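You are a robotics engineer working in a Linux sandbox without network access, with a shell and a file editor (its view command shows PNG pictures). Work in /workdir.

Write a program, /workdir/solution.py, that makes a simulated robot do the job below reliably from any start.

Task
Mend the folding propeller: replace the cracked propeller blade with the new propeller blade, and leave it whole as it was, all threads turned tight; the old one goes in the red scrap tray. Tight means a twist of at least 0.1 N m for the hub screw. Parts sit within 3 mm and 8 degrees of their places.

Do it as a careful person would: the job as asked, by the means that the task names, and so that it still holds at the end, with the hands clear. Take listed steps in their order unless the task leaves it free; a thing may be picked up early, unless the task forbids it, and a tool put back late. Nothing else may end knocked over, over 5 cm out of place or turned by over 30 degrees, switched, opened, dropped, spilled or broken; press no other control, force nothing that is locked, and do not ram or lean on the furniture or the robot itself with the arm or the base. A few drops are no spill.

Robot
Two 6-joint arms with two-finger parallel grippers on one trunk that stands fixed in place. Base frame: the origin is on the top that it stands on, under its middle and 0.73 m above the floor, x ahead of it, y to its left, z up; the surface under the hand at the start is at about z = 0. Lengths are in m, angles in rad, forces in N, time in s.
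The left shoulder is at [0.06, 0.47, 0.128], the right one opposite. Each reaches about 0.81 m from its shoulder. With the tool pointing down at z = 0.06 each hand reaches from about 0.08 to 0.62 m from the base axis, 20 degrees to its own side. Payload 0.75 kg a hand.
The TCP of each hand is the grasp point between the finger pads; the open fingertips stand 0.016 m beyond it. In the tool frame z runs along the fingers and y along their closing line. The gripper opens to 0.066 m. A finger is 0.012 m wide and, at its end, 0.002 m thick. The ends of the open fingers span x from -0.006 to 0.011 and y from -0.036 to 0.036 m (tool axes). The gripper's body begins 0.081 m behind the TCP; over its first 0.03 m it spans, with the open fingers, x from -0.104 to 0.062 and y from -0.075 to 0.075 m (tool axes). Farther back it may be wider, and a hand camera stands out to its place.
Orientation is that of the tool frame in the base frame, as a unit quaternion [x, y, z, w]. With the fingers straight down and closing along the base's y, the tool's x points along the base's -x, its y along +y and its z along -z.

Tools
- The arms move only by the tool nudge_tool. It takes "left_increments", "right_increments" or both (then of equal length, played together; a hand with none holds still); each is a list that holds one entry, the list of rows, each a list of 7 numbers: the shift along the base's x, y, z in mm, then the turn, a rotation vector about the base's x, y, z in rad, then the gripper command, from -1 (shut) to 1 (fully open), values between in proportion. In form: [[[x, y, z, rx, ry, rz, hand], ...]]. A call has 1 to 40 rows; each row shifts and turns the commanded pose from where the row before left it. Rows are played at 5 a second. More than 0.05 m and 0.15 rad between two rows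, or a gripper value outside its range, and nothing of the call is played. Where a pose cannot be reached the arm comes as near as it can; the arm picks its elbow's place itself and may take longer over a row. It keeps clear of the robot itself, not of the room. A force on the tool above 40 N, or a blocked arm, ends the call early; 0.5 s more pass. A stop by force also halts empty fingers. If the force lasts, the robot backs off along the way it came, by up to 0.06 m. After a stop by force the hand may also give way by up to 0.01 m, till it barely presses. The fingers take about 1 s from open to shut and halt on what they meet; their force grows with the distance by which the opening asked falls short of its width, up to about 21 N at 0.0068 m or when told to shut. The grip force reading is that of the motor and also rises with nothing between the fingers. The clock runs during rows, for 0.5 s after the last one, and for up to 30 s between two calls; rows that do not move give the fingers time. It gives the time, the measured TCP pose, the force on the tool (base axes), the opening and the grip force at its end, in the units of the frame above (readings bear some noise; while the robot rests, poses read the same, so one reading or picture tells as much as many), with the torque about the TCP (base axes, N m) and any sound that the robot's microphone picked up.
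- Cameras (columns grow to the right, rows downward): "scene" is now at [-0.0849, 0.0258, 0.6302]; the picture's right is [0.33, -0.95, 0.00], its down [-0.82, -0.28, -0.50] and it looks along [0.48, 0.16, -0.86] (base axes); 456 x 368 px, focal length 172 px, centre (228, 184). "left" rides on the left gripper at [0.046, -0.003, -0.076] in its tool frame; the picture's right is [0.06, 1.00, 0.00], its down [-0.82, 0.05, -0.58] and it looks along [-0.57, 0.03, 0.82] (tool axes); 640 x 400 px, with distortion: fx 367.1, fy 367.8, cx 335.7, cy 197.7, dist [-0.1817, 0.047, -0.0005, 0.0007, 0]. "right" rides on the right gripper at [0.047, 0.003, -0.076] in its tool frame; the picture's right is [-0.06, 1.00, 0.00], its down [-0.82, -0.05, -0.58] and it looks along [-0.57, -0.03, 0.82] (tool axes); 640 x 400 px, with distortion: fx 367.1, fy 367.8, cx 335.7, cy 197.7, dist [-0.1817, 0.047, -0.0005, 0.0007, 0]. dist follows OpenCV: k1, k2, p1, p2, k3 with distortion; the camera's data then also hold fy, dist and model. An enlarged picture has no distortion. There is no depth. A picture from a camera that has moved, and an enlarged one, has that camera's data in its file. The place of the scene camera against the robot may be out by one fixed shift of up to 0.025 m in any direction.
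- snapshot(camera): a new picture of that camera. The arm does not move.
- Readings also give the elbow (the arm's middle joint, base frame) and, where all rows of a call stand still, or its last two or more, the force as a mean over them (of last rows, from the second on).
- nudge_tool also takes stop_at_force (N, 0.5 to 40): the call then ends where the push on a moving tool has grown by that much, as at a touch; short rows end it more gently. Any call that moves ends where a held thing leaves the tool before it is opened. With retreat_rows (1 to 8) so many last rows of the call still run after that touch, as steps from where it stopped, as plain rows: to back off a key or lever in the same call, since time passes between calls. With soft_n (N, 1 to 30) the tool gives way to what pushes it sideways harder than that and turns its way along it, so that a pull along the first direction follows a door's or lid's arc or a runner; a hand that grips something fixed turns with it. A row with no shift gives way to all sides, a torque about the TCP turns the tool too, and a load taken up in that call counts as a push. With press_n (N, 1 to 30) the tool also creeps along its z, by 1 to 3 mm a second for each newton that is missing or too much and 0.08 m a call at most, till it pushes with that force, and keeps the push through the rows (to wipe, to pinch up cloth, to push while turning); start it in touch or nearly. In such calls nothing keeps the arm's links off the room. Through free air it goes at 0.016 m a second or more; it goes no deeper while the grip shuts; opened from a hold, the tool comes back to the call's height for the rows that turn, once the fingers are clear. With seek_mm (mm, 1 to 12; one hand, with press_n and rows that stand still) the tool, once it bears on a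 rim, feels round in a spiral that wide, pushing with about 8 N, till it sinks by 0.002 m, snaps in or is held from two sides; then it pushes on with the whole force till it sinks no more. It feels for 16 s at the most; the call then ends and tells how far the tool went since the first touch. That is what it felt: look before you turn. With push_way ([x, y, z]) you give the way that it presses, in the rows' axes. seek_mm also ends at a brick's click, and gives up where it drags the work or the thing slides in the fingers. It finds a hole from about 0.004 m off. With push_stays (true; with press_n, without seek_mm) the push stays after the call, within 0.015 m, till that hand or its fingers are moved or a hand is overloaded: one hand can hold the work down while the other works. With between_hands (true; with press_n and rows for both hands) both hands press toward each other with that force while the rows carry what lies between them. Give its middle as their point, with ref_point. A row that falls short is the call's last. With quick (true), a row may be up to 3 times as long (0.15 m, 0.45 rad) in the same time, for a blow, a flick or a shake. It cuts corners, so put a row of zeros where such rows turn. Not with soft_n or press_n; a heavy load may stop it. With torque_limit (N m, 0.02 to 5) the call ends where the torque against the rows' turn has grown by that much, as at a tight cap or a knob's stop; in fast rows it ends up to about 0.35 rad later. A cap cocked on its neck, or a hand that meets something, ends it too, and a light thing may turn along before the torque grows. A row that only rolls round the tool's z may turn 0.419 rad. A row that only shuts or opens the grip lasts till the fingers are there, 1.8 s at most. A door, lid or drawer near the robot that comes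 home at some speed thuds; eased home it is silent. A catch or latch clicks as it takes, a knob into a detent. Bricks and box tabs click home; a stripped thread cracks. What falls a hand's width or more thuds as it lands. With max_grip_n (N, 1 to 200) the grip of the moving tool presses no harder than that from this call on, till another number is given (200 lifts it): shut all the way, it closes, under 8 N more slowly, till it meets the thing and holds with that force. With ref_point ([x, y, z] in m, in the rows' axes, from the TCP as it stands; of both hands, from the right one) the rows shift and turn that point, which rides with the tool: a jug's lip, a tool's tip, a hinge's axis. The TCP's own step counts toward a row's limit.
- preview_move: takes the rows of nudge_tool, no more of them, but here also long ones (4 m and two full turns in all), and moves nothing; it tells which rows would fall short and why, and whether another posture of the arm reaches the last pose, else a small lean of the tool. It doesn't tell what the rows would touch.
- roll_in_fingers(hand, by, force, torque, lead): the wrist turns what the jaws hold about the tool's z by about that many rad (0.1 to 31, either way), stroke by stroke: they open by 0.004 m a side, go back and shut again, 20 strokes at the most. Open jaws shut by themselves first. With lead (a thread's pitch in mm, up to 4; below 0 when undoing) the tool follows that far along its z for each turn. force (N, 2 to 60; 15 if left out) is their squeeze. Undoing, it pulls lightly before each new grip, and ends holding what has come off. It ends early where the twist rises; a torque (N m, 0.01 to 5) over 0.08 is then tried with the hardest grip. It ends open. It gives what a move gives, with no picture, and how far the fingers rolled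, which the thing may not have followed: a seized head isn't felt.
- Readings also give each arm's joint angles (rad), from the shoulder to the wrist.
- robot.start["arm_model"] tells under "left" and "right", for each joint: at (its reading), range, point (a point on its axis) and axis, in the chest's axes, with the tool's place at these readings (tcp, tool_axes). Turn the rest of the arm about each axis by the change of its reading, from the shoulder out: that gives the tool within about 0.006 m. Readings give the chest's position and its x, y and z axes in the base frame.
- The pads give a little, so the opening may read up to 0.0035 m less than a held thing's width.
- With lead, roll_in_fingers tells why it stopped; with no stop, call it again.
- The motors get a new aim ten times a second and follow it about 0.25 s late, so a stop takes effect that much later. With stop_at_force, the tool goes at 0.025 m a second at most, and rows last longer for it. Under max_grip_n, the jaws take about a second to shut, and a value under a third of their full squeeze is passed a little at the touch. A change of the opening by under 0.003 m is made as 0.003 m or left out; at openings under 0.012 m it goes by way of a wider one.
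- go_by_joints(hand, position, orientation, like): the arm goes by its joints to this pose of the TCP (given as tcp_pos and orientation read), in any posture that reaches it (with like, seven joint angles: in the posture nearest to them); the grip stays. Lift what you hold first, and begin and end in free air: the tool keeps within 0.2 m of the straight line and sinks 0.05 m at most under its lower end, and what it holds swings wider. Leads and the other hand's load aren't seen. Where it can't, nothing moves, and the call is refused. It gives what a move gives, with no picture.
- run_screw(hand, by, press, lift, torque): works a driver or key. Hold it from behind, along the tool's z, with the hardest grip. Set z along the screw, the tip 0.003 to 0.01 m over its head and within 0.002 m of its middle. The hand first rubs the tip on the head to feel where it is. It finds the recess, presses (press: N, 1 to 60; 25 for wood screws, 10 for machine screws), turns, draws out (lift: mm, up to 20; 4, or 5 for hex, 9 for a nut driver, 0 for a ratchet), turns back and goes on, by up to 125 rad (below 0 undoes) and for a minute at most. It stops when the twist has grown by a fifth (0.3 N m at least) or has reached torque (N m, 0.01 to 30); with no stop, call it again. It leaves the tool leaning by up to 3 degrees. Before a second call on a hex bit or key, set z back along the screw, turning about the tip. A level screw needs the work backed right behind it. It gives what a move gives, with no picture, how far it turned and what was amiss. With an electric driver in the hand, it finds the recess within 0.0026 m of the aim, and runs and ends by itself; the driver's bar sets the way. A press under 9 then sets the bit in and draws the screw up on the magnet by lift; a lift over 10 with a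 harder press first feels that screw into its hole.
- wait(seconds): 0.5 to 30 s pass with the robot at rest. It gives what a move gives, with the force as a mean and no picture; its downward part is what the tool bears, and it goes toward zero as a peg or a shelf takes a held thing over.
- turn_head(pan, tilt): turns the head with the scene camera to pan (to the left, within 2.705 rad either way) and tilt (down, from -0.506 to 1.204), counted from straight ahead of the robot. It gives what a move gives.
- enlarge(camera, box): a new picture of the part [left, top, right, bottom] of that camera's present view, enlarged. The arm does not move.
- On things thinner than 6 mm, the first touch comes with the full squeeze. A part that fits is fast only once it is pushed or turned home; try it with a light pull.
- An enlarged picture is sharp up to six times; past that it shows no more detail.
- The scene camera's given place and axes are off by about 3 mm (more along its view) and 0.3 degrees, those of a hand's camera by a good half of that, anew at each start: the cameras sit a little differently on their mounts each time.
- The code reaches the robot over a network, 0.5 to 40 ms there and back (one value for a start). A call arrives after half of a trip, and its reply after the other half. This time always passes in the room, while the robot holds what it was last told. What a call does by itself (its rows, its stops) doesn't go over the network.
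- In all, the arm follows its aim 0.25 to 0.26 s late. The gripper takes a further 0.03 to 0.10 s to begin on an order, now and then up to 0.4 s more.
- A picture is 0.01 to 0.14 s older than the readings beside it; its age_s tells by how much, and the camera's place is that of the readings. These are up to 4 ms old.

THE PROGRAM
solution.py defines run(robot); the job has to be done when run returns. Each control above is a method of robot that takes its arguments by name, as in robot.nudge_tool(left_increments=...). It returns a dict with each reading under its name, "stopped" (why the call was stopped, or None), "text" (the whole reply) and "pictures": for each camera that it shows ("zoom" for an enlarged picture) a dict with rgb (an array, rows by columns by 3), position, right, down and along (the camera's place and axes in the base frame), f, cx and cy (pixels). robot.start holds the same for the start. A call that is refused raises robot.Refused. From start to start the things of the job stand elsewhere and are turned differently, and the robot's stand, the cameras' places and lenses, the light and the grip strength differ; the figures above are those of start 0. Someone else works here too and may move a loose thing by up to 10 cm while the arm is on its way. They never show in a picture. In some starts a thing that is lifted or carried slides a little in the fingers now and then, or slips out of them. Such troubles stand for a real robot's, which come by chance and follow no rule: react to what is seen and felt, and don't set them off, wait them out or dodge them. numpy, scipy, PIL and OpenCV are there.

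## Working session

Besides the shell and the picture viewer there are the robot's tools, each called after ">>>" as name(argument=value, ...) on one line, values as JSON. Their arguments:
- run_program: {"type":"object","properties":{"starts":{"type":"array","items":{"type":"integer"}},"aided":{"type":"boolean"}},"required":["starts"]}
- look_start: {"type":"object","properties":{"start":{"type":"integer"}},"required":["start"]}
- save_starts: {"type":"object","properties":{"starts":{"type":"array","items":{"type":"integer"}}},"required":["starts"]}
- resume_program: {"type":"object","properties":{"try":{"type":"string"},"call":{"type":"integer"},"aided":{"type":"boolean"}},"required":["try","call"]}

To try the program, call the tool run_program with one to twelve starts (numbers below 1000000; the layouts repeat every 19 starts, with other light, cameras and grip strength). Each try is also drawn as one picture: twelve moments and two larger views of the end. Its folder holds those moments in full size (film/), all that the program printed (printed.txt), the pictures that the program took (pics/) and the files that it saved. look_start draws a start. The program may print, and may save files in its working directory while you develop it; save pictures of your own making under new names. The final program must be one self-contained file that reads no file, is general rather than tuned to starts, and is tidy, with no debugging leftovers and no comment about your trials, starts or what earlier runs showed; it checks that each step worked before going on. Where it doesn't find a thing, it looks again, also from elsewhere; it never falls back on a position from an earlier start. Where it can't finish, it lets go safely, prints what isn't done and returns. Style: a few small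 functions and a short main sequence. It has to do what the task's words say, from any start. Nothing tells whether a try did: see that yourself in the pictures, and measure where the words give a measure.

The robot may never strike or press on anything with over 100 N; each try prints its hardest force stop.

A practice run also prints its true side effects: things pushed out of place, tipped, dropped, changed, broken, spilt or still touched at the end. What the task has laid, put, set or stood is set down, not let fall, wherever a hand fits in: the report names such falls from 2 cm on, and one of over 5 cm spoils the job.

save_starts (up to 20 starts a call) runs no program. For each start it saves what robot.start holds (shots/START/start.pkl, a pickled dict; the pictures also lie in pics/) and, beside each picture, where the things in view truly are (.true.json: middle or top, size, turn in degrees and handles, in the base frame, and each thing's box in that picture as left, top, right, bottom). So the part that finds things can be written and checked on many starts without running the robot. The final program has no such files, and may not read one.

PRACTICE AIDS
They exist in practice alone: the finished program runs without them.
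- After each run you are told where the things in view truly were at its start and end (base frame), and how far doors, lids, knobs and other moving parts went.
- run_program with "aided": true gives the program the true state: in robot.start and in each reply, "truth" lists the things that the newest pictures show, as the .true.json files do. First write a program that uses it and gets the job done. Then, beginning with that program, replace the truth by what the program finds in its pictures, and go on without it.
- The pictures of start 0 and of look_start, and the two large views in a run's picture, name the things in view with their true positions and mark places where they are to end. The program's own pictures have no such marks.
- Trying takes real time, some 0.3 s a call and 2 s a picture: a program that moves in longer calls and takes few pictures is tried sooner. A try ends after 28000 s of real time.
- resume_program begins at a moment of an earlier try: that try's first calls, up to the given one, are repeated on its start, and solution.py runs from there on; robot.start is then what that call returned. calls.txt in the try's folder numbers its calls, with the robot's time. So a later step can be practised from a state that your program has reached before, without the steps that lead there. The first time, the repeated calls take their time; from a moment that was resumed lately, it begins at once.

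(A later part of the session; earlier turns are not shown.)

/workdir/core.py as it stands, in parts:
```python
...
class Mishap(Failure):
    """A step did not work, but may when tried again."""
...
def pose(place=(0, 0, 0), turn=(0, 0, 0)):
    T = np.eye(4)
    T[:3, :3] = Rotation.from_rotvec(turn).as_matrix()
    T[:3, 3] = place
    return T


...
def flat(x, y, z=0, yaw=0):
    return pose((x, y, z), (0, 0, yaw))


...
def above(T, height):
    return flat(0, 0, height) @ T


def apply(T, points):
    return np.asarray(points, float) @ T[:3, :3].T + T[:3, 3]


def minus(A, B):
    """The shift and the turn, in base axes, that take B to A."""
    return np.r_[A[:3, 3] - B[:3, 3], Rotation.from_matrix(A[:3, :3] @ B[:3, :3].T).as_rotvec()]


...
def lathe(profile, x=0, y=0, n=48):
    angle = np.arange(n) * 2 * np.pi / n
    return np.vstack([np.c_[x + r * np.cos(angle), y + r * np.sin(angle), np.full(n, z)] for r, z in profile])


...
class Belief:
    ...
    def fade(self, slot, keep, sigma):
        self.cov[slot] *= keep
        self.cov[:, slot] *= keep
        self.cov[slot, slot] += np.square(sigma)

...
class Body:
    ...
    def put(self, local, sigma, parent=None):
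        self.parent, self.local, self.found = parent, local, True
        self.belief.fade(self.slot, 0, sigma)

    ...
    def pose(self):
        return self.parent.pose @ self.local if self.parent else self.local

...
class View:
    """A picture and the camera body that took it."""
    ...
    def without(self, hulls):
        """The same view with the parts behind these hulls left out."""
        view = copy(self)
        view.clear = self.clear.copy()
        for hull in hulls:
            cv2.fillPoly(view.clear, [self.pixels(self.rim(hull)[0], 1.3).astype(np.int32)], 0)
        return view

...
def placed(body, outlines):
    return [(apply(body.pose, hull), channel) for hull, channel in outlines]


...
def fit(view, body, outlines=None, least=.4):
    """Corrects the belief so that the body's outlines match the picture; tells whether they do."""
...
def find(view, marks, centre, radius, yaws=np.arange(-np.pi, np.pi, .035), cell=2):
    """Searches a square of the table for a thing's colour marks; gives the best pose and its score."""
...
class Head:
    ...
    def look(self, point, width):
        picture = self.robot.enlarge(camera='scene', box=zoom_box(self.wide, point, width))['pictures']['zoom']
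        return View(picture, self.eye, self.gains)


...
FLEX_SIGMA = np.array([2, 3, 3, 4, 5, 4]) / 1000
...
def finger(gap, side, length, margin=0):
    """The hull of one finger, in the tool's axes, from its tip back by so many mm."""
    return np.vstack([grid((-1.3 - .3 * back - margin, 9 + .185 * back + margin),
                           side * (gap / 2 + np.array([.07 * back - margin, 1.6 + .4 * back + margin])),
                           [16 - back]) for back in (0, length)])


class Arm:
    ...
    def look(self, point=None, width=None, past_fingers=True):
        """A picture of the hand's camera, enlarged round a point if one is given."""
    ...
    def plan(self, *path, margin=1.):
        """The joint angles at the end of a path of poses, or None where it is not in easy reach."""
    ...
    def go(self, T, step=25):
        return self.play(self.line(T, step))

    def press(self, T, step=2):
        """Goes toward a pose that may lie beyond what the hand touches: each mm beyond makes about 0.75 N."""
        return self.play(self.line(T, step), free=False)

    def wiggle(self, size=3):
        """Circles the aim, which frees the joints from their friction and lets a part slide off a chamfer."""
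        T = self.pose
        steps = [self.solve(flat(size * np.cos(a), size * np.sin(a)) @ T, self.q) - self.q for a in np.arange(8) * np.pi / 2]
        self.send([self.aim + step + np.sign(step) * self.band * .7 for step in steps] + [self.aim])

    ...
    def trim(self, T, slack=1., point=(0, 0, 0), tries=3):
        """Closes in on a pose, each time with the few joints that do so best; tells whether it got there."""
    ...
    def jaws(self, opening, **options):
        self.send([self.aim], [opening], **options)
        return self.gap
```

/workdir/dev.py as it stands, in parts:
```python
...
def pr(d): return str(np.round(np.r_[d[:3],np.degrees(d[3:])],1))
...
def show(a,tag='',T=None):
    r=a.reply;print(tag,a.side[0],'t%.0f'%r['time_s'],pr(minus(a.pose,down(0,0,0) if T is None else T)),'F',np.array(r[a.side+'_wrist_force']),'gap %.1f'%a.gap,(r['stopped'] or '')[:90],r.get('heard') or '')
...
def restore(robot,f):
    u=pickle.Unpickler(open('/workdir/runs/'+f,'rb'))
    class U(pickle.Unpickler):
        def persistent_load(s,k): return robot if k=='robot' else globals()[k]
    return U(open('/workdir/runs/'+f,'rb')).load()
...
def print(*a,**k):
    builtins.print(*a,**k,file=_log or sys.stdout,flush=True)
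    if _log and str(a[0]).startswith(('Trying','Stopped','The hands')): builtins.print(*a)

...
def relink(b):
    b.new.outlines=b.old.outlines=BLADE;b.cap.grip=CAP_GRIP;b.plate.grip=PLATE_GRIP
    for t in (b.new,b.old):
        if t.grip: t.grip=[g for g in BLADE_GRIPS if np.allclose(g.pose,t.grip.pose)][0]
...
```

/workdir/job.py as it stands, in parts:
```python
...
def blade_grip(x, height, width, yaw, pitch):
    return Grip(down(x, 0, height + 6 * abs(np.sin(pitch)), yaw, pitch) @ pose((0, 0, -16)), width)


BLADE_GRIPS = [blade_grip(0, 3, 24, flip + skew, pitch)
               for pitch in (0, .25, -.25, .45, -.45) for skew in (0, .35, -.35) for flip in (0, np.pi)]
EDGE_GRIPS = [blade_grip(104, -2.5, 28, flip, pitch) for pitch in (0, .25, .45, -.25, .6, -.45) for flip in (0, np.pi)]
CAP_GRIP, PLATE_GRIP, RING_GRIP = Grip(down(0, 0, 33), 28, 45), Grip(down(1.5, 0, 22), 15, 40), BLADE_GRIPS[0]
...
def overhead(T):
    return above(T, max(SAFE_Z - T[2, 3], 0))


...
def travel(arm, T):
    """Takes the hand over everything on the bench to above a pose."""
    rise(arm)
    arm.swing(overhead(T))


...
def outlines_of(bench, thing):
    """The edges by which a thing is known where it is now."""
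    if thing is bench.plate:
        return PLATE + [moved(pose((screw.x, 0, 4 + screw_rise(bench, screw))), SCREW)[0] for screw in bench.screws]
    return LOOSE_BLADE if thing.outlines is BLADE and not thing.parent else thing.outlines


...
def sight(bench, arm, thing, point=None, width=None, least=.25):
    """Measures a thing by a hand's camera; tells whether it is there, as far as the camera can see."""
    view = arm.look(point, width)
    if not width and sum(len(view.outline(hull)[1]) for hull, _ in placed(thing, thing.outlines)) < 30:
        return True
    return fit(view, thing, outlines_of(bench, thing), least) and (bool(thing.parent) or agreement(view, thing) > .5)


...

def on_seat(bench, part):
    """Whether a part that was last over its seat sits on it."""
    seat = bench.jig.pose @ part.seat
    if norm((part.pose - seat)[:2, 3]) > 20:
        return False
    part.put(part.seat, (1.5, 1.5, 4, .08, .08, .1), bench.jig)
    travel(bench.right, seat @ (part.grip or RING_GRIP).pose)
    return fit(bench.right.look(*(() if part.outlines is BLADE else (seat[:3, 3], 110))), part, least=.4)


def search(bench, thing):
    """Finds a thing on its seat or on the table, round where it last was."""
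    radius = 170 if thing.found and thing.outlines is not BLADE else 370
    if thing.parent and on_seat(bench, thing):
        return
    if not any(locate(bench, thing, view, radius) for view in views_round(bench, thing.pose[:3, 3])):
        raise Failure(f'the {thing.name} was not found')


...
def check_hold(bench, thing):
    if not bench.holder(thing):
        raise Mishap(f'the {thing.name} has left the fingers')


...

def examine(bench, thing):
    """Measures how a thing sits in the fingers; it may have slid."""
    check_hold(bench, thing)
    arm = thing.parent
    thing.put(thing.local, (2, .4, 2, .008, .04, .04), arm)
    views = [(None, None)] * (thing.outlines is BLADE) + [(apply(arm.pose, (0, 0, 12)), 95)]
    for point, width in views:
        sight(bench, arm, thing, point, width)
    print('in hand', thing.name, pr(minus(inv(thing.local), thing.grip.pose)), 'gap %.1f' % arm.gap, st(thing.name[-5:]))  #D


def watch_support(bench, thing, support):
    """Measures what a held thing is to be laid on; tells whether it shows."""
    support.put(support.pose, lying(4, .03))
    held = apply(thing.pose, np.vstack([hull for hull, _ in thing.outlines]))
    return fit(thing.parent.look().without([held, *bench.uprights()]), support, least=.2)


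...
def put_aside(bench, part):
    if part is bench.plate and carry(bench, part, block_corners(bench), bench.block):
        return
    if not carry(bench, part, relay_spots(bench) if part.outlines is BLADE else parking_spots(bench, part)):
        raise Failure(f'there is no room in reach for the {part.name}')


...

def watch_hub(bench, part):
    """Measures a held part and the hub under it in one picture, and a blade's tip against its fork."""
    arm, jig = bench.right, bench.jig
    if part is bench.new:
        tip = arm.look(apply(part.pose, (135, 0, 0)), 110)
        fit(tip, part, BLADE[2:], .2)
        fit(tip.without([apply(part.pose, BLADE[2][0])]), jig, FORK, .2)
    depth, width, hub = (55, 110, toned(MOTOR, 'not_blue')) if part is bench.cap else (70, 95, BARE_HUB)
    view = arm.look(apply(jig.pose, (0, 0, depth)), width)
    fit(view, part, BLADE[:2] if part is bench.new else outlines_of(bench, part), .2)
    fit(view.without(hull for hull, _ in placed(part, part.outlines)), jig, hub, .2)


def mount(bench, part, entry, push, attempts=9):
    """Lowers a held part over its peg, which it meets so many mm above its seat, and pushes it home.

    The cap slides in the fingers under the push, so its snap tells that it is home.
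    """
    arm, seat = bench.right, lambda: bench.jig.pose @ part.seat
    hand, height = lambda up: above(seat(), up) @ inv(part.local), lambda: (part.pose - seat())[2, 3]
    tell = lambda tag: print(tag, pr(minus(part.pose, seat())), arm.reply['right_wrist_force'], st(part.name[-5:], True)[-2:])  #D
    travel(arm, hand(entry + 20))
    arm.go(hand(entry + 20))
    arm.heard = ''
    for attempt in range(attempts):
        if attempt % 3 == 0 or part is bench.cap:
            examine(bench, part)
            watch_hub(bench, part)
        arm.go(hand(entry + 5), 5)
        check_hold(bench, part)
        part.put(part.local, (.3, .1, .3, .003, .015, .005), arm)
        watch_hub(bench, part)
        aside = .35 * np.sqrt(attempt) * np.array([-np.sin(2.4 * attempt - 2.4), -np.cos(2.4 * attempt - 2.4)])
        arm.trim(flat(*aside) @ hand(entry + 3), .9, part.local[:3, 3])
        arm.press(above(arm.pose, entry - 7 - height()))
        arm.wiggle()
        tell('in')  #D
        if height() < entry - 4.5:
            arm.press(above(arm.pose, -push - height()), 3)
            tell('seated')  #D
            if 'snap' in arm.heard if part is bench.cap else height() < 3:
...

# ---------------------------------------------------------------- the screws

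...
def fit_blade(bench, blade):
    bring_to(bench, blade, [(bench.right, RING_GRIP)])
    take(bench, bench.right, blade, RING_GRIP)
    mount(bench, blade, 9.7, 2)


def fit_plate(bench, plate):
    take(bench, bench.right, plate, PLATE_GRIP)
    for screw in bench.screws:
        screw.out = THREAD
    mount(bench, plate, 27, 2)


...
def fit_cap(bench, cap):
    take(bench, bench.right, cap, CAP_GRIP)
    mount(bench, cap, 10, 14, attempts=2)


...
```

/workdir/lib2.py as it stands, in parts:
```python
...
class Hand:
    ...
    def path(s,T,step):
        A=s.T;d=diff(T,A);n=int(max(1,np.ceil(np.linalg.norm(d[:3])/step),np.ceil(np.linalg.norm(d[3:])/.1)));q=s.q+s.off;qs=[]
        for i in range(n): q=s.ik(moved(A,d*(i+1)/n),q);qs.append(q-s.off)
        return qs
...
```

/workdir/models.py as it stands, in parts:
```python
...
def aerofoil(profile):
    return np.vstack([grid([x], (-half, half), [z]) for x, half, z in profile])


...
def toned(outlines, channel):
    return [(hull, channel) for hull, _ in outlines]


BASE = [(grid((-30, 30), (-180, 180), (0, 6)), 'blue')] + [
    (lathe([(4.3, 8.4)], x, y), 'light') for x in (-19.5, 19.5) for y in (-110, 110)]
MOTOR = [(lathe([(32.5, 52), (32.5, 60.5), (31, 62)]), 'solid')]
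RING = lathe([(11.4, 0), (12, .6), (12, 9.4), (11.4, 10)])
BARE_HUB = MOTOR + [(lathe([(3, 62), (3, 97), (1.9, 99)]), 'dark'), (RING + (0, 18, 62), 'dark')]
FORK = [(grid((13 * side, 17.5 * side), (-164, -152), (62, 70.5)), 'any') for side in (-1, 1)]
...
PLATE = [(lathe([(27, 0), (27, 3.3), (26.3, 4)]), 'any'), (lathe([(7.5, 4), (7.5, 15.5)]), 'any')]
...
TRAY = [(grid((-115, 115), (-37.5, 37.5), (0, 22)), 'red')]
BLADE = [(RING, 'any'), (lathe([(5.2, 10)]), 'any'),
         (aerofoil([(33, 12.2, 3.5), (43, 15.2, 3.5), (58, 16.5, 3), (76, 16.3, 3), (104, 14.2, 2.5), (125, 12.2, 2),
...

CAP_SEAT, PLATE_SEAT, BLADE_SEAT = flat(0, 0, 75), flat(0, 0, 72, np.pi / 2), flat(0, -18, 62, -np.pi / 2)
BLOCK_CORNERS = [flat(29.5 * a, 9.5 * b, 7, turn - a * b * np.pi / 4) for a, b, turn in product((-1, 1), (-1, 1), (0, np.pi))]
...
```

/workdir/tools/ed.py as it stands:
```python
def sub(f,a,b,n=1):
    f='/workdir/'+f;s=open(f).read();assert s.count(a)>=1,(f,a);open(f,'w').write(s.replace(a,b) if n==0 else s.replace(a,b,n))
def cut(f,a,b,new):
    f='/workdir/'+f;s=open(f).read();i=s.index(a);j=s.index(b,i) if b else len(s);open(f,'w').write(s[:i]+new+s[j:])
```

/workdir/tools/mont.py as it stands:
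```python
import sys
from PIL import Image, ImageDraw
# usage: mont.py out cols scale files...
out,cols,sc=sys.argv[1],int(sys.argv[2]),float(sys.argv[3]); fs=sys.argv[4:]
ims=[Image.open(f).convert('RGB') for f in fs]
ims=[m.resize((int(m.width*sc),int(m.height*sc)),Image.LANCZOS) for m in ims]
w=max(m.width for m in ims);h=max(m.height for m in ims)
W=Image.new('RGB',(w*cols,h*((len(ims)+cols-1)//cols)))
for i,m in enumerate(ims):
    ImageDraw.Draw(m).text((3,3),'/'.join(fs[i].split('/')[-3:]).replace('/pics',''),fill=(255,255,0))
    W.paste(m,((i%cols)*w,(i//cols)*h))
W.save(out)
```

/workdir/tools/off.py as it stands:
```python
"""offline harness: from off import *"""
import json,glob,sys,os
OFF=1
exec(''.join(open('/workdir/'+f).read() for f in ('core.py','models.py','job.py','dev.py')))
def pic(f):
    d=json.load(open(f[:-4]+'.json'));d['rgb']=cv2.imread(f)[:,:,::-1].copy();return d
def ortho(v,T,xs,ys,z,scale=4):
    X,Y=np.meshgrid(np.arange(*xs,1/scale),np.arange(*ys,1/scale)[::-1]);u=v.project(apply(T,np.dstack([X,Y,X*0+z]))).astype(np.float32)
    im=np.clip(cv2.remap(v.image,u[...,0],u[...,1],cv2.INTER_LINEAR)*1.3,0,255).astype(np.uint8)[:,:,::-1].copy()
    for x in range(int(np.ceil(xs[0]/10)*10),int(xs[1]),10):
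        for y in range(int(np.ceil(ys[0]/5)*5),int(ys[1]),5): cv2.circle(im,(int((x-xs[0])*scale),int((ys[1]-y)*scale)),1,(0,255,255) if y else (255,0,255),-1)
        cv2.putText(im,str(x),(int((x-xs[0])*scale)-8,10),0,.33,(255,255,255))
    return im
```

View /tmp/m.png

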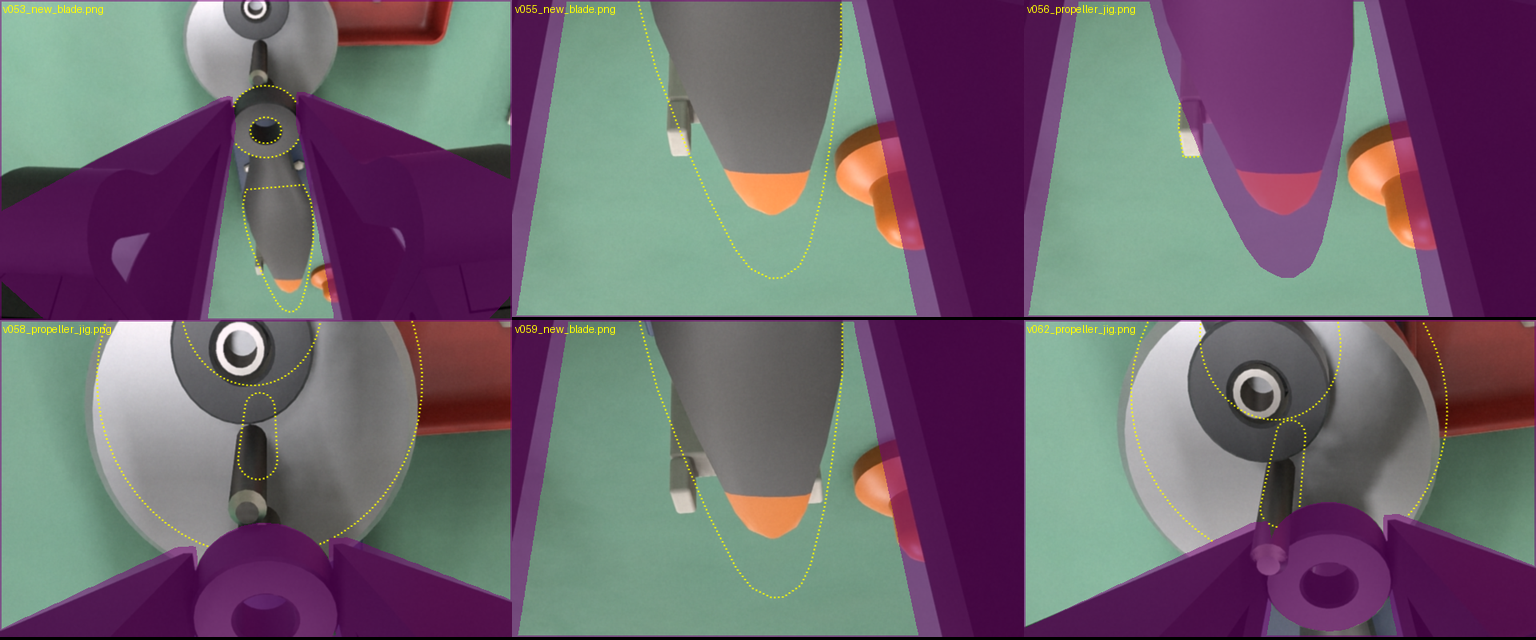

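```bash
cd /workdir && cat > tools/hubst.py <<'E'
import sys,re,glob
for f in sorted(sum([glob.glob('/workdir/runs/%s_start*/log.txt'%r) for r in sys.argv[1:]],[])):
    s=open(f).read();print(f.split('/')[-2])
    for st in ('fit_blade','fit_plate','fit_cap'):
        if '===== '+st not in s: continue
        t=s.split('===== '+st)[1].split('=====')[0]
        i=t.rfind('carry');i=max(i,t.rfind('\nset '),0) if 'Trying' not in t else 0
        t=t[i:];t=t[t.find('in hand'):];o=[]
        for l in t.split('\n'):
            m=re.match(r'  fit\d+ (\w)\w* (\w)\w* (True|False) (\d+) (\d+)',l)
            if m: o.append(('H' if m[2]=='j' else 'p')+'%d'%(100*int(m[4])/max(int(m[5]),1))+('' if m[3]=='True' else '!'))
            elif l.startswith(('in [','seated')): o.append(l.split()[0][:2]+'('+','.join(re.findall(r'-?[\d.]+',l)[:3])+')')
            elif l.startswith('Trying'): o.append('RETRY')
        print('  ',st[4:],' '.join(o)[:230])
E
python3 tools/hubst.py 098
```

```text
098_start57
   blade 
098_start58
   blade p66 H90 p80 H92 p66 H61 p71 H98 in(-0.4,-0.8,1.8) se(-0.2,-1.1,-0.2) p63
   plate p87 H93 p83 H93 in(-0.3,1.,19.2) se(1.,1.1,-1.6) p54
   cap p84 H70 p74 H57 in(0.7,-0.5,3.4) se(2.3,0.1,0.8) p81
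098_start60
   blade p63 H75 p73 H88 p61 H62 p78 H94 in(0.1,-0.8,0.1) se(0.3,-0.4,-0.5) p63
   plate p75 H93 p76 H88 in(-1.,2.1,22.9) p79 H96 in(-0.1,-0.2,18.4) se(0.4,1.1,-1.) p68
   cap p97 H67 p91 H56 in(1.,0.2,3.5) se(1.7,0.6,2.1) p95
098_start61
   blade p48 H0! p72 H88 p65 H75 p60 H98 in(-0.6,-1.4,2.8) se(-0.3,-1.1,-1.2) p55
   plate p80 H98 p80 H85 in(-1.1,0.2,19.7) se(-0.4,0.4,0.2) p65
   cap p74 H81 p74 H61 in(0.8,0.2,4.6) se(1.6,0.4,-2.) p80
098_start62
   blade p82 p70 p59 p66 p62 p64 H88 p80 H85 p60 H74 p70 H90 in(1.2,0.6,7.4) p59 H54 p66 H91 in(0.1,1.5,8.8) p57 H58 p68 H92 in(0.9,1.8,8.8) p53 p50 p57 H64 p67 H94 p59 H69 p67 H90 in(0.8,0.2,7.4) p60 H54 p69 H94 in(0.2,-0.9,4.3) se(0.2,-0
   plate p80 H98 p78 H98 in(-0.1,0.6,16.1) se(-0.1,1.6,-0.9) p67
   cap p97 H83 p87 H74 in(-0.5,-0.1,6.9) p98 p77 H70 p89 H54 in(-0.1,-0.,6.2) p95 RETRY p95 p94 p93 p90 p91 p91 H78 p86 H56 in(0.2,-0.1,3.1) se(1.3,0.3,0.7) p76
098_start63
   blade p61 H100! p75 H86 p63 H71 p68 H96 in(-0.2,-1.1,2.7) se(0.,-1.1,0.4) p59
   plate p76 H92 p78 H87 in(0.2,0.5,20.) se(0.8,1.6,-1.5) p67
   cap p89 H69 p76 H57 in(1.7,-0.4,3.4) se(2.7,0.1,-0.8) p91
098_start64
   blade p63 H100 p75 H78 p66 H60 p75 H81 in(-0.,-0.7,3.7) se(-0.,-0.6,-0.4) p61
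   plate p90 H91 p90 H88 in(0.3,0.4,19.6) se(0.5,0.7,-1.7) p59
   cap p81 H68 p75 H51 in(0.8,0.6,7.1) p81 p70 H48 p75 H56 in(1.7,-0.8,5.9) p85 RETRY p95 p98 p100 p88 p80 p79 H57 p73 H56 in(1.3,0.3,4.1) se(1.7,0.8,2.2) p91
098_start68
   blade p62 H100! p84 H76 p66 H54 p79 H75 in(0.2,-0.9,4.4) se(0.4,-0.6,-0.5) p69
   plate p79 H96 p75 H95 in(1.3,1.7,23.1) p77 H95 in(0.,0.6,20.4) se(0.3,-0.1,-1.1) p66
   cap p89 H70 p85 H57 in(1.2,-0.3,3.) se(1.9,0.7,1.4) p93
098_start70
   blade p61 H53! p86 H85 p61 H69 p77 H73 in(-0.1,-0.4,3.5) se(-0.2,-0.6,-0.6) p65
   plate p79 H97 p76 H92 in(0.7,-0.1,20.6) se(0.9,0.3,-1.1) p62
   cap p83 H74 p79 H52 in(1.4,-0.2,3.6) se(1.8,0.3,0.8) p90
098_start71
   blade p63 H50! p78 H85 p66 H53 p77 H89 in(-0.1,-0.6,2.6) se(0.2,-0.3,-0.5) p67
   plate p81 H86 p79 H86 in(-0.7,0.3,20.9) se(-0.3,0.9,-1.) p60
   cap p88 H58 p71 H52 in(0.9,-0.5,3.9) se(0.5,0.4,2.4) p72
098_start73
   blade p11! H94 p66 H7! p14! H86 p63 H8! in(4.7,-1.4,12.) p50 H78 p49 H10! in(3.7,-2.6,11.6) p61 H71 p42 H6! in(4.5,-1.5,11.1) p46 p56 p4! H54 p71 H12! p4! H70 p69 H11! in(4.6,-0.2,9.8) p3! H46 p18 H14! in(1.7,-1.4,9.9) p2! H29 p21 H9! i
098_start74
   blade p63 H84 p81 H92 p61 H61 p77 H98 in(-0.9,-0.,6.9) p64 H60 p78 H93 in(1.5,0.4,8.2) p62 H56 p71 H96 in(0.3,1.2,8.4) p61 p56 p58 H57 p75 H95 p63 H55 p69 H97 in(1.,-0.,8.5) p66 H56 p71 H94 in(0.4,-0.7,3.3) se(0.7,-1.,-0.6) p61
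   plate p82 H96 p80 H87 in(-0.1,0.1,19.) se(0.3,-0.1,-1.9) p58
   cap p91 H71 p85 H56 in(0.8,-0.7,3.) se(2.2,0.7,-1.5) p83
```

```bash
cd /workdir && for s in 58 60 61 62 63 64 68 70 71 74; do echo == $s; sed -n '/===== fit_blade/,/===== fit_plate/p' runs/098_start$s/log.txt | grep -E '^(in |seated|left)' | tail -9 | tr -s ' ' | sed -E 's/\[\([0-9]+, -?[0-9]+, 67, [89][0-9], 0\), /[/' | cut -c1-125; done
```

```text
== 58
in hand new blade [-0.3 -0.1 -0.5 -0.1 -0.1 -1.6] gap 23.2 [(245, -76, 33, -89, 0), (470, 175, 9, -90, 0)]
in hand new blade [ 0.5 0.1 -0.2 -0.2 -0.3 -1.8] gap 23.2 [(358, -146, 98, -88, 0), (470, 175, 9, -90, 0)]
in [-0.4 -0.8 1.8 -0.2 0.1 -0.2] [-2.0, -1.7, -4.0] [(354, -146, 69, -91, 0), (470, 175, 9, -90, 0)]
seated [-0.2 -1.1 -0.2 -0.2 -0. -0.1] [-6.5, -10.6, -4.5] [(354, -146, 68, -91, 0), (470, 175, 9, -90, 0)]
left [ 0. -0.2 -0. 0. 0. -1. ] [4.6, 5.6, -1.2] [(354, -146, 67, -91, 0), (470, 175, 9, -90, 0)]
== 60
in hand new blade [ 0.3 -0.1 -0.1 0.2 -0.4 -1.4] gap 23.1 [(100, 63, 35, 167, 1), (347, 31, 9, 91, 0)]
in hand new blade [ 0.2 -0.1 -2.1 0.2 -1. -0.3] gap 22.8 [(181, -273, 34, -90, 1), (347, 31, 9, 91, 0)]
in hand new blade [ 0.9 0.1 -1.7 -0.2 -0.3 -0.8] gap 23.1 [(256, -148, 96, -89, 0), (347, 31, 9, 91, 0)]
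in [ 0.1 -0.8 0.1 -0.1 0.2 0.2] [-1.5, -1.7, -3.3] [(254, -146, 67, -90, 0), (347, 31, 9, 91, 0)]
seated [ 0.3 -0.4 -0.5 0.2 0. 0.2] [-3.2, -3.3, -1.2] [(254, -146, 67, -90, 0), (347, 31, 9, 91, 0)]
left [-0. -0.1 -0. 0. -0. -0.8] [-0.2, -0.8, -4.1] [(254, -146, 67, -90, 0), (347, 31, 9, 91, 0)]
== 61
in hand new blade [ 0.5 0.1 -0.5 0.1 1.1 -0.7] gap 22.7 [(252, 47, 40, 75, 1), (468, 76, 9, -91, 0)]
in hand new blade [-0.1 0.2 2.5 -0.2 0. -0.7] gap 23.4 [(354, -246, 97, -90, 1), (468, 76, 9, -91, 0)]
in [-0.6 -1.4 2.8 -1.4 0.3 0.3] [1.8, 3.4, 0.1] [(355, -246, 72, -90, 1), (468, 76, 9, -91, 0)]
seated [-0.3 -1.1 -1.2 -1.3 0.2 0.3] [4.0, 4.6, -0.5] [(355, -246, 67, -90, 1), (468, 76, 9, -91, 0)]
left [-0.1 0. -0.1 -0. -0. -0.8] [2.7, 2.0, 0.6] [(354, -246, 67, -90, 0), (468, 76, 9, -91, 0)]
== 62
in hand new blade [-0. 0.1 -1.2 -0.2 0.2 -1.9] gap 23.0 [(308, -145, 98, -89, 0), (420, 174, 9, 89, 0)]
in [ 1.2 0.6 7.4 0.6 -0.2 0.2] [-5.3, -7.1, -1.8] [(305, -145, 74, -90, 1), (420, 174, 9, 89, 0)]
in [ 0.1 1.5 8.8 0. -0.2 0.1] [-2.5, -4.0, 0.7] [(305, -144, 76, -90, 1), (420, 174, 9, 89, 0)]
in [ 0.9 1.8 8.8 0.9 -0.4 0. ] [1.4, 2.5, 4.2] [(304, -144, 75, -91, 2), (420, 174, 9, 89, 0)]
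in hand new blade [ 0.1 0.2 -1. -0.3 1. -2.1] gap 23.0 [(304, -145, 81, -91, 2), (420, 174, 9, 89, 0)]
in [ 0.8 0.2 7.4 0.6 -0.3 -0.1] [-4.1, -5.4, -1.3] [(305, -146, 74, -91, 2), (420, 174, 9, 89, 0)]
in [ 0.2 -0.9 4.3 -0.4 0.3 -0.2] [-2.6, -4.2, -5.0] [(304, -146, 72, -91, 1), (420, 174, 9, 89, 0)]
seated [ 0.2 -0.4 -0.1 -0.3 0.2 -0. ] [1.0, 0.8, -2.5] [(304, -146, 68, -91, 1), (420, 174, 9, 89, 0)]
left [ 0.1 -0. -0.1 -0. 0. -1.1] [4.6, 7.3, 0.1] [(304, -146, 67, -91, 0), (420, 174, 9, 89, 0)]
== 63
in hand new blade [ 0.5 -0.1 -0.1 0.3 -0.3 -0.6] gap 23.4 [(186, -68, 33, -119, 0), (422, 171, 9, 89, 0)]
in hand new blade [-1. 0.1 -1.2 0.1 -0.1 -0.7] gap 23.4 [(305, -147, 97, -90, 0), (422, 171, 9, 89, 0)]
in [-0.2 -1.1 2.7 -0.2 -0.1 -0.1] [-2.4, -5.7, -6.1] [(304, -146, 70, -91, 1), (422, 171, 9, 89, 0)]
seated [ 0. -1.1 0.4 -0. -0.2 -0.2] [-3.5, -7.0, -3.0] [(304, -146, 68, -91, 1), (422, 171, 9, 89, 0)]
left [ 0. -0.2 0. 0. 0. -1.3] [5.4, 7.5, -0.2] [(304, -146, 67, -91, 0), (422, 171, 9, 89, 0)]
== 64
in hand new blade [ 1.1 -0.1 -1.4 0.1 -0.6 -0.2] gap 23.2 [(265, -73, 33, -75, 1), (470, 171, 9, -90, 0)]
in hand new blade [-0.5 0.1 -0.2 -0.1 -0.4 -1.6] gap 23.2 [(357, -146, 99, -89, 1), (470, 171, 9, -90, 0)]
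in [-0. -0.7 3.7 0.3 -0.2 0.5] [-3.0, -5.2, -4.3] [(355, -146, 71, -90, 1), (470, 171, 9, -90, 0)]
seated [-0. -0.6 -0.4 0.4 -0.5 0.5] [7.1, 11.4, 1.1] [(355, -146, 67, -90, 1), (470, 171, 9, -90, 0)]
left [-0. -0. -0.1 0. -0. -0.5] [6.0, 9.2, 1.9] [(355, -146, 67, -90, 0), (470, 171, 9, -90, 0)]
== 68
in hand new blade [ 0.6 -0.1 0.4 0.2 0.6 0.5] gap 23.3 [(182, -50, 34, -136, 1), (470, 175, 9, -90, 0)]
in hand new blade [-0.6 -0. -0.4 0.2 -0.3 -0.1] gap 23.3 [(353, -146, 99, -90, 1), (470, 175, 9, -90, 0)]
in [ 0.2 -0.9 4.4 -0.3 -0.5 -0. ] [-5.2, -8.0, -3.9] [(354, -146, 72, -91, 1), (470, 175, 9, -90, 0)]
seated [ 0.4 -0.6 -0.5 -0.3 -0.5 -0. ] [4.7, 6.6, 1.3] [(354, -146, 68, -91, 1), (470, 175, 9, -90, 0)]
left [ 0.1 -0.1 -0.1 0. -0. -0.8] [2.3, 3.1, -0.1] [(354, -146, 67, -91, 0), (470, 175, 9, -90, 0)]
== 70
in hand new blade [ 0.6 0. -1.3 0.2 0.7 -0.1] gap 23.2 [(176, -47, 33, -136, 1), (471, 118, 9, -90, 0)]
in hand new blade [ 0.9 0. -0.5 0. -0.3 -0.2] gap 23.2 [(356, -196, 97, -90, 1), (471, 118, 9, -90, 0)]
in [-0.1 -0.4 3.5 -1.5 0.4 -0.2] [-2.0, -2.0, -3.3] [(354, -196, 72, -91, 1), (471, 118, 9, -90, 0)]
seated [-0.2 -0.6 -0.6 -1.5 0.6 -0.3] [2.9, 3.4, -0.5] [(354, -196, 68, -91, 1), (471, 118, 9, -90, 0)]
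left [ 0. -0. -0.1 -0. -0. -1.3] [6.8, 7.9, 2.7] [(354, -196, 67, -91, 0), (471, 118, 9, -90, 0)]
== 71
in hand new blade [-0.3 -0. 0.9 -0.1 -1.8 -0.5] gap 22.8 [(258, -70, 35, -74, 2), (473, 123, 9, -90, 0)]
in hand new blade [-0.1 0.1 -0.7 -0. -0. -1.9] gap 23.2 [(354, -197, 96, -89, 0), (473, 123, 9, -90, 0)]
in [-0.1 -0.6 2.6 -0.4 -0.4 -0.3] [-2.8, -3.9, -4.7] [(354, -196, 70, -90, 0), (473, 123, 9, -90, 0)]
seated [ 0.2 -0.3 -0.5 -0.1 -0.6 -0.3] [-0.1, -0.6, -3.8] [(354, -196, 67, -91, 1), (473, 123, 9, -90, 0)]
left [ 0. -0. -0.1 -0. 0. -1.2] [0.9, 0.3, 0.2] [(354, -196, 67, -91, 0), (473, 123, 9, -90, 0)]
== 74
in hand new blade [ 0.1 0.1 -2.8 -0.1 -0.2 -1.3] gap 23.4 [(305, -197, 94, -89, 0), (420, 120, 9, -90, 0)]
in [-0.9 -0. 6.9 0. -0.1 0.1] [1.6, 3.9, 2.6] [(304, -195, 76, -91, 0), (420, 120, 9, -90, 0)]
in [ 1.5 0.4 8.2 -0.7 -0.2 -0.5] [-1.9, -1.4, 3.3] [(305, -195, 76, -91, 0), (420, 120, 9, -90, 0)]
in [ 0.3 1.2 8.4 0.5 -0.1 -0.1] [-2.9, -2.2, 2.1] [(304, -195, 75, -91, 1), (420, 120, 9, -90, 0)]
in hand new blade [ 0.3 0.1 -2.5 -0.1 1.8 -1.4] gap 23.4 [(306, -194, 83, -90, 1), (420, 120, 9, -90, 0)]
in [ 1. -0. 8.5 0.3 -0.3 -0. ] [-6.0, -9.1, 1.6] [(305, -196, 75, -91, 1), (420, 120, 9, -90, 0)]
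in [ 0.4 -0.7 3.3 -0. -0.1 -0.2] [-1.3, -2.4, -4.1] [(304, -196, 71, -91, 0), (420, 120, 9, -90, 0)]
seated [ 0.7 -1. -0.6 0.2 -0.4 -0.1] [-2.2, -3.1, -3.2] [(304, -196, 67, -91, 0), (420, 120, 9, -90, 0)]
left [ 0.1 -0. -0.1 0. -0. -1.1] [2.1, 3.4, -0.9] [(304, -196, 67, -91, 0), (420, 120, 9, -90, 0)]
```

```bash
cd /workdir && cp job.py job_v5.py && cp core.py core_v5.py && cp models.py models_v5.py && cat > /tmp/e1.py <<'E'
import sys;sys.path.insert(0,'/workdir/tools')
from ed import *
sub('job.py','''BLADE_GRIPS = [blade_grip(0, 3, 24, flip + skew, pitch)
               for pitch in (0, .25, -.25, .45, -.45) for skew in (0, .35, -.35) for flip in (0, np.pi)]
''','''LEANS = [*product((0, .25, -.25, .45, -.45), (0, .35, -.35)), *product((.6, -.6), (0, .35, -.35)),
         *product((.45, -.45, .6, -.6), (.55, -.55))]
BLADE_GRIPS = [blade_grip(0, 3, 24, flip + skew, pitch) for pitch, skew in LEANS for flip in (0, np.pi)]
''')
cut('job.py','def examine(','def watch_support','''def watch_tip(blade):
    """Measures a held blade by its tip; gives the rest of that picture if the tip shows."""
    view = blade.parent.look(apply(blade.pose, (135, 0, 0)), 110)
    return fit(view, blade, AEROFOIL, .35) and view.without([apply(blade.pose, AEROFOIL[0][0])])


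def examine(bench, thing):
    """Measures how a thing sits in the fingers: it may have slid, and a blade may droop."""
    check_hold(bench, thing)
    arm, tip_in_view = thing.parent, thing.grip is RING_GRIP
    thing.put(thing.local, (2, .4, 2, .008, .1 if tip_in_view else .04, .04), arm)
    if thing.outlines is BLADE and not (tip_in_view and watch_tip(thing)):
        sight(bench, arm, thing)
    sight(bench, arm, thing, apply(arm.pose, (0, 0, 12)), 95)
    print('in hand', thing.name, pr(minus(inv(thing.local), thing.grip.pose)), 'gap %.1f' % arm.gap, st(thing.name[-5:]))  #D


''')
cut('job.py','def watch_hub(','# ---------------------------------------------------------------- the screws','''def watch_hub(bench, part):
    """Measures a held part and the hub under it in one picture; tells whether both show."""
    arm, jig = bench.right, bench.jig
    depth, width, hub = (55, 110, toned(MOTOR, 'not_blue')) if part is bench.cap else (70, 95, BARE_HUB)
    view = arm.look(apply(jig.pose, (0, 0, depth)), width)
    shows = fit(view, part, BLADE[:2] if part is bench.new else outlines_of(bench, part), .25)
    view = view.without(hull for hull, _ in placed(part, part.outlines))
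    if fit(view, jig, hub, .3):
        return shows
    bench.belief.fade(arm.slot[6:], 1, 2 * FLEX_SIGMA)
    return fit(view, jig, hub, .2) and shows


def line_up(bench, part, hand):
    """Brings a held part to a pose just over its peg, and a blade's tip over its fork; tells whether all is in sight."""
    examine(bench, part)
    watch_hub(bench, part)
    bench.right.go(hand(), 5)
    check_hold(bench, part)
    part.put(part.local, (.3, .1, .3, .003, .015, .005), bench.right)
    under_tip = part is bench.new and watch_tip(part)
    if under_tip:
        fit(under_tip, bench.jig, FORK, .3)
    return watch_hub(bench, part)


def mount(bench, part, entry, catch, push, aim=(0, 0), attempts=9):
    """Lowers a held part over its peg and pushes it home.

    It meets the peg at the entry's height above its seat, and is on it once it has sunk to the catch's.
    The cap slides in the fingers under the push, so its snap tells that it is home.
    """
    arm, seat = bench.right, lambda: flat(*aim) @ bench.jig.pose @ part.seat
    hand, height = lambda up: above(seat(), up) @ inv(part.local), lambda: (part.pose - seat())[2, 3]
    tell = lambda tag: print(tag, pr(minus(part.pose, seat())), arm.reply['right_wrist_force'], st(part.name[-5:], True)[-2:])  #D
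    travel(arm, hand(entry + 20))
    arm.go(hand(entry + 20))
    arm.heard = ''
    for attempt in range(attempts):
        if not line_up(bench, part, lambda: hand(entry + 5)):
            continue
        aside = .35 * np.sqrt(attempt) * np.array([-np.sin(2.4 * attempt - 2.4), -np.cos(2.4 * attempt - 2.4)])
        arm.trim(flat(*aside) @ hand(entry + 3), .9, part.local[:3, 3])
        arm.press(above(arm.pose, entry - 7 - height()))
        arm.wiggle()
        tell('in')  #D
        if height() < catch:
            arm.press(above(arm.pose, -push - height()), 3)
            tell('seated')  #D
            if 'snap' in arm.heard if part is bench.cap else height() < 3 and norm((part.pose - seat())[:2, 3]) < 4:
                break
        arm.go(above(arm.pose, entry + 5 - height()), 5)
    else:
        put_aside(bench, part)
        raise Mishap(f'the {part.name} does not go onto the hub in this grip')
    arm.press(arm.pose)
    arm.jaws(part.grip.width + 10)
    part.put(part.seat, (.4, .4, .3, .003, .003, .03), bench.jig)
    arm.go(above(arm.pose, 30), 5)
    if not sight(bench, arm, part, apply(part.pose, (0, 0, 8)), 100):
        raise Mishap(f'the {part.name} does not sit on the hub')
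    tell('left')  #D


''')
sub('job.py','mount(bench, blade, 9.7, 2)','mount(bench, blade, entry=9.7, catch=5.2, push=2, aim=(0, -.7))')
sub('job.py','mount(bench, plate, 27, 2)','mount(bench, plate, entry=27, catch=22.5, push=2)')
sub('job.py','mount(bench, cap, 10, 14, attempts=2)','mount(bench, cap, entry=10, catch=8.5, push=14, attempts=2)')
cut('models.py','BLADE = [(RING','CAP_SEAT, PLATE','''AEROFOIL = [(aerofoil([(33, 12.2, 3.5), (43, 15.2, 3.5), (58, 16.5, 3), (76, 16.3, 3), (104, 14.2, 2.5), (125, 12.2, 2),
                       (150, 8.6, 2), (162, 5.9, 1.5), (168, 1.5, 1.5)]), 'any')]
BLADE = [(RING, 'any'), (lathe([(5.2, 10)]), 'any'), *AEROFOIL]
LOOSE_BLADE = toned(BLADE[::2], 'slate') + BLADE[1:2]

''')
E
python3 /tmp/e1.py; cd runs/098_start73; python3 ../../tools/mont.py /tmp/m.png 2 1 v122* v123* v124* v127*; grep -n 'wait' calls.txt | awk -F: '$0 ~ /69[0-9]\./' | head; head -3 calls.txt
```

```text
548:548 692.1 s wait
551:551 699.3 s wait
1 0.1 s preview_move
2 0.1 s preview_move
3 0.1 s preview_move
```

View /tmp/m.png

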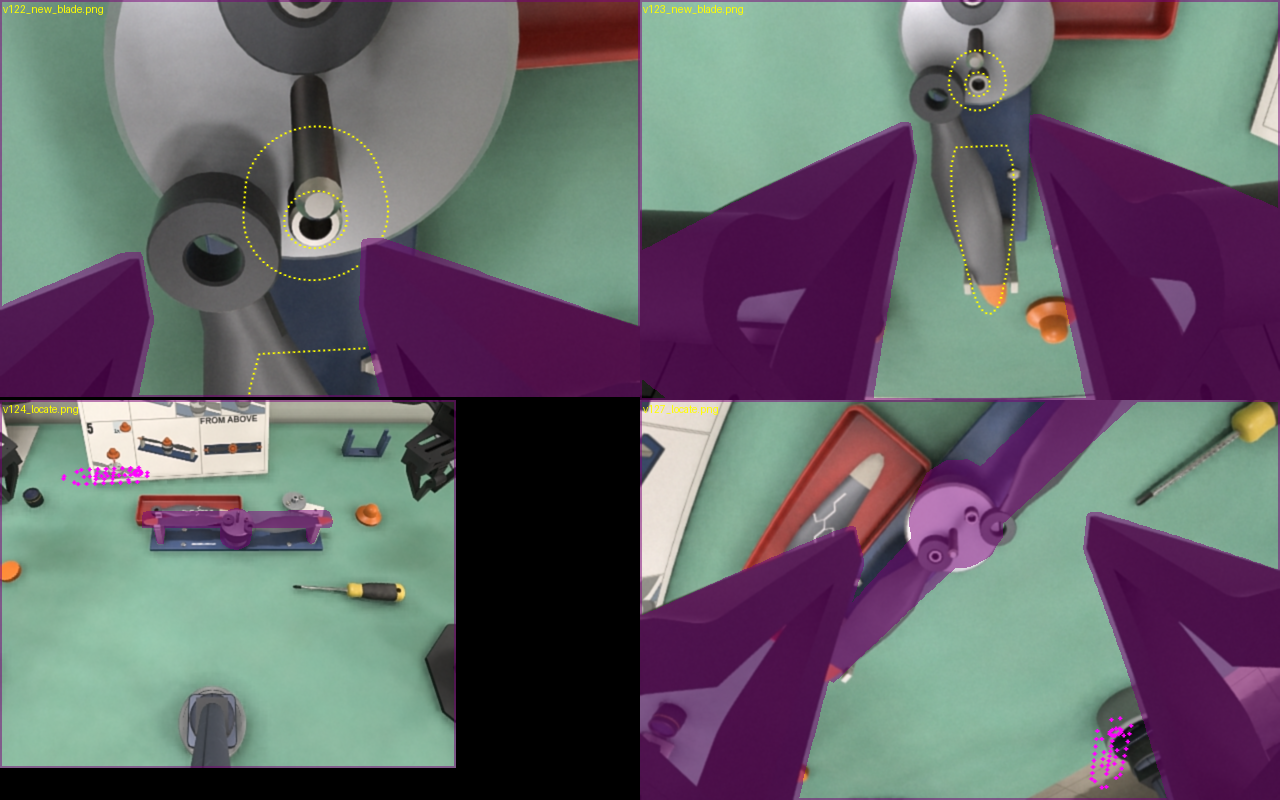

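```bash
cd /workdir && cat > /tmp/e2.py <<'E'
import sys;sys.path.insert(0,'/workdir/tools')
from ed import *
cut('job.py','def on_seat(','def search(','''def on_hub(bench, part):
    """Whether a part that was last over its seat lies there; a blade may lie beside its pin."""
    seat, is_blade = bench.jig.pose @ part.seat, part.outlines is BLADE
    if norm((part.pose - seat)[:2, 3]) > 25:
        return False
    travel(bench.right, seat @ (RING_GRIP if is_blade else part.grip).pose)
    view = bench.right.look() if is_blade else bench.right.look(seat[:3, 3], 110)
    for aside in (0, 10, -10, 19, -19) if is_blade else [0]:
        part.put(part.seat @ flat(0, aside, 0, -aside / 140), (3, 3, 4, .08, .08, .06), bench.jig)
        if fit(view, part, least=.45):
            return True
    return False


''')
sub('job.py','on_seat(bench, thing)','on_hub(bench, thing)')
E
python3 /tmp/e2.py; ls runs/098_start73/pics | tail -24 | tr '\n' ' '; mkdir -p /tmp/w; cat > /tmp/t.py <<'E'
import sys;sys.path.insert(0,'/workdir/tools')
from off import *
import off,os
os.chdir('/tmp/w')
b=restore(None,'098_start73/end.pkl');relink(b);a=b.right
fs=sorted(glob.glob('/workdir/runs/098_start73/pics/*_right.png'))
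for f in fs[-5:]:
    p=pic(f);print(f[-16:],np.round(p['position'],3))
E
python3 /tmp/t.py
```

```text
793_zoom.json 793_zoom.png 799_right.json 799_right.png 801_right.json 801_right.png 806_zoom.json 806_zoom.png 807_scene.json 807_scene.png 812_right.json 812_right.png 814_zoom.json 814_zoom.png 817_right.json 817_right.png 820_right.json 820_right.png 823_right.json 823_right.png 825_zoom.json 825_zoom.png 827_scene.json 827_scene.png cs/801_right.png [ 0.354 -0.01   0.149]
cs/812_right.png [ 0.354 -0.012  0.22 ]
cs/817_right.png [ 0.27  -0.058  0.288]
cs/820_right.png [ 0.323 -0.142  0.296]
cs/823_right.png [ 0.419 -0.12   0.29 ]
```

```bash
cd /workdir && cat > /tmp/t.py <<'E'
import sys;sys.path.insert(0,'/workdir/tools')
from off import *
import off,os
os.chdir('/tmp/w')
b=restore(None,'098_start73/end.pkl');relink(b);a=b.right
p=pic('/workdir/runs/098_start73/pics/812_right.png');p0=pic('/workdir/runs/098_start73/pics/001_right.png') if 0 else None
seat=b.jig.pose@BLADE_SEAT;a.q=a.plan(overhead(seat@RING_GRIP.pose),margin=0);a.gap=66
v=View(p,a.eye,a.gains).without([apply(a.pose, finger(a.gap, side, 72, .7)) for side in (-1, 1)])
b.belief.fade(a.slot[6:],1,2*FLEX_SIGMA);fit(v,b.jig,BARE_HUB+BASE,.1)
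for aside in (0,10,-10,19,-19):
    b.new.put(BLADE_SEAT@flat(0,aside,0,-aside/140),(3,3,4,.08,.08,.06),b.jig)
    import copy as cp
    if fit(v,b.new,least=.45): print(aside,pr(minus(b.new.pose,seat)))
E
python3 /tmp/t.py
```

```text
  fit1 propeller jig True 80 222 rel [  3.    4.9 -10.2   1.    0.5   0.5] at [361.  -46.2   0.2  -0.2  -0.1  -0.3]
  fit2 new blade False 23 135 rel [ 0.2 -0.1  0.1  0.   0.  -0.1] at [361.  -64.   62.1  -0.   -0.3 -90.2]
  fit3 new blade False 14 136 rel [ 0.3 -0.1  0.2  0.   0.   0. ] at [371.1 -64.1  62.1   0.   -0.3 -94.4]
  fit4 new blade True 58 128 rel [-7.6  4.   4.1  2.8 -0.   0.4] at [342.8 -69.1  61.5   2.6   1.5 -86.6]
-10 [-18.   -5.2  -0.8   2.8  -0.5   3.7]
  fit5 new blade False 14 137 rel [-0.2 -0.   0.3 -0.  -0.1  0.1] at [379.6 -64.2  62.   -0.   -0.3 -98.1]
  fit6 new blade True 92 126 rel [1.5 3.3 4.3 4.4 1.6 1.4] at [342.9 -69.2  60.8   5.2   0.8 -82.7]
-19 [-17.9  -5.3  -1.4   4.   -2.7   7.5]
```

```bash
cd /workdir && ls runs/*/f0*.pkl 2>/dev/null | wc -l; for f in runs/09[23]_*/log.txt; do echo $f; grep -E '^(DROP|TURNED|FOUND|FAILED|ASIDE)' $f | tr -s ' ' | cut -c1-110; done | head -90
```

```text
20
runs/092_start12/log.txt
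DROP blade 0.24 [248. -23. 132.] [(230, -88, 5, -89, 0)]
FOUND [228. -88. 5.] -89.0
ASIDE [(225, 131, 5, 91, 0)]
runs/092_start16/log.txt
runs/092_start18/log.txt
runs/092_start21/log.txt
runs/092_start24/log.txt
runs/092_start26/log.txt
runs/092_start3/log.txt
DROP blade 0.17 [ 200. -154. 138.] [(190, -249, 5, -90, 0)]
FOUND [ 189. -251. 5.] -90.0
runs/092_start5/log.txt
runs/093_start5/log.txt
```

```bash
cd /workdir && : > e.py && ./mk && python3 -c "
import ast;ast.parse(open('solution.py').read())" && python3 -m pyflakes solution.py 2>/dev/null | head
```

```text
(no output)
```

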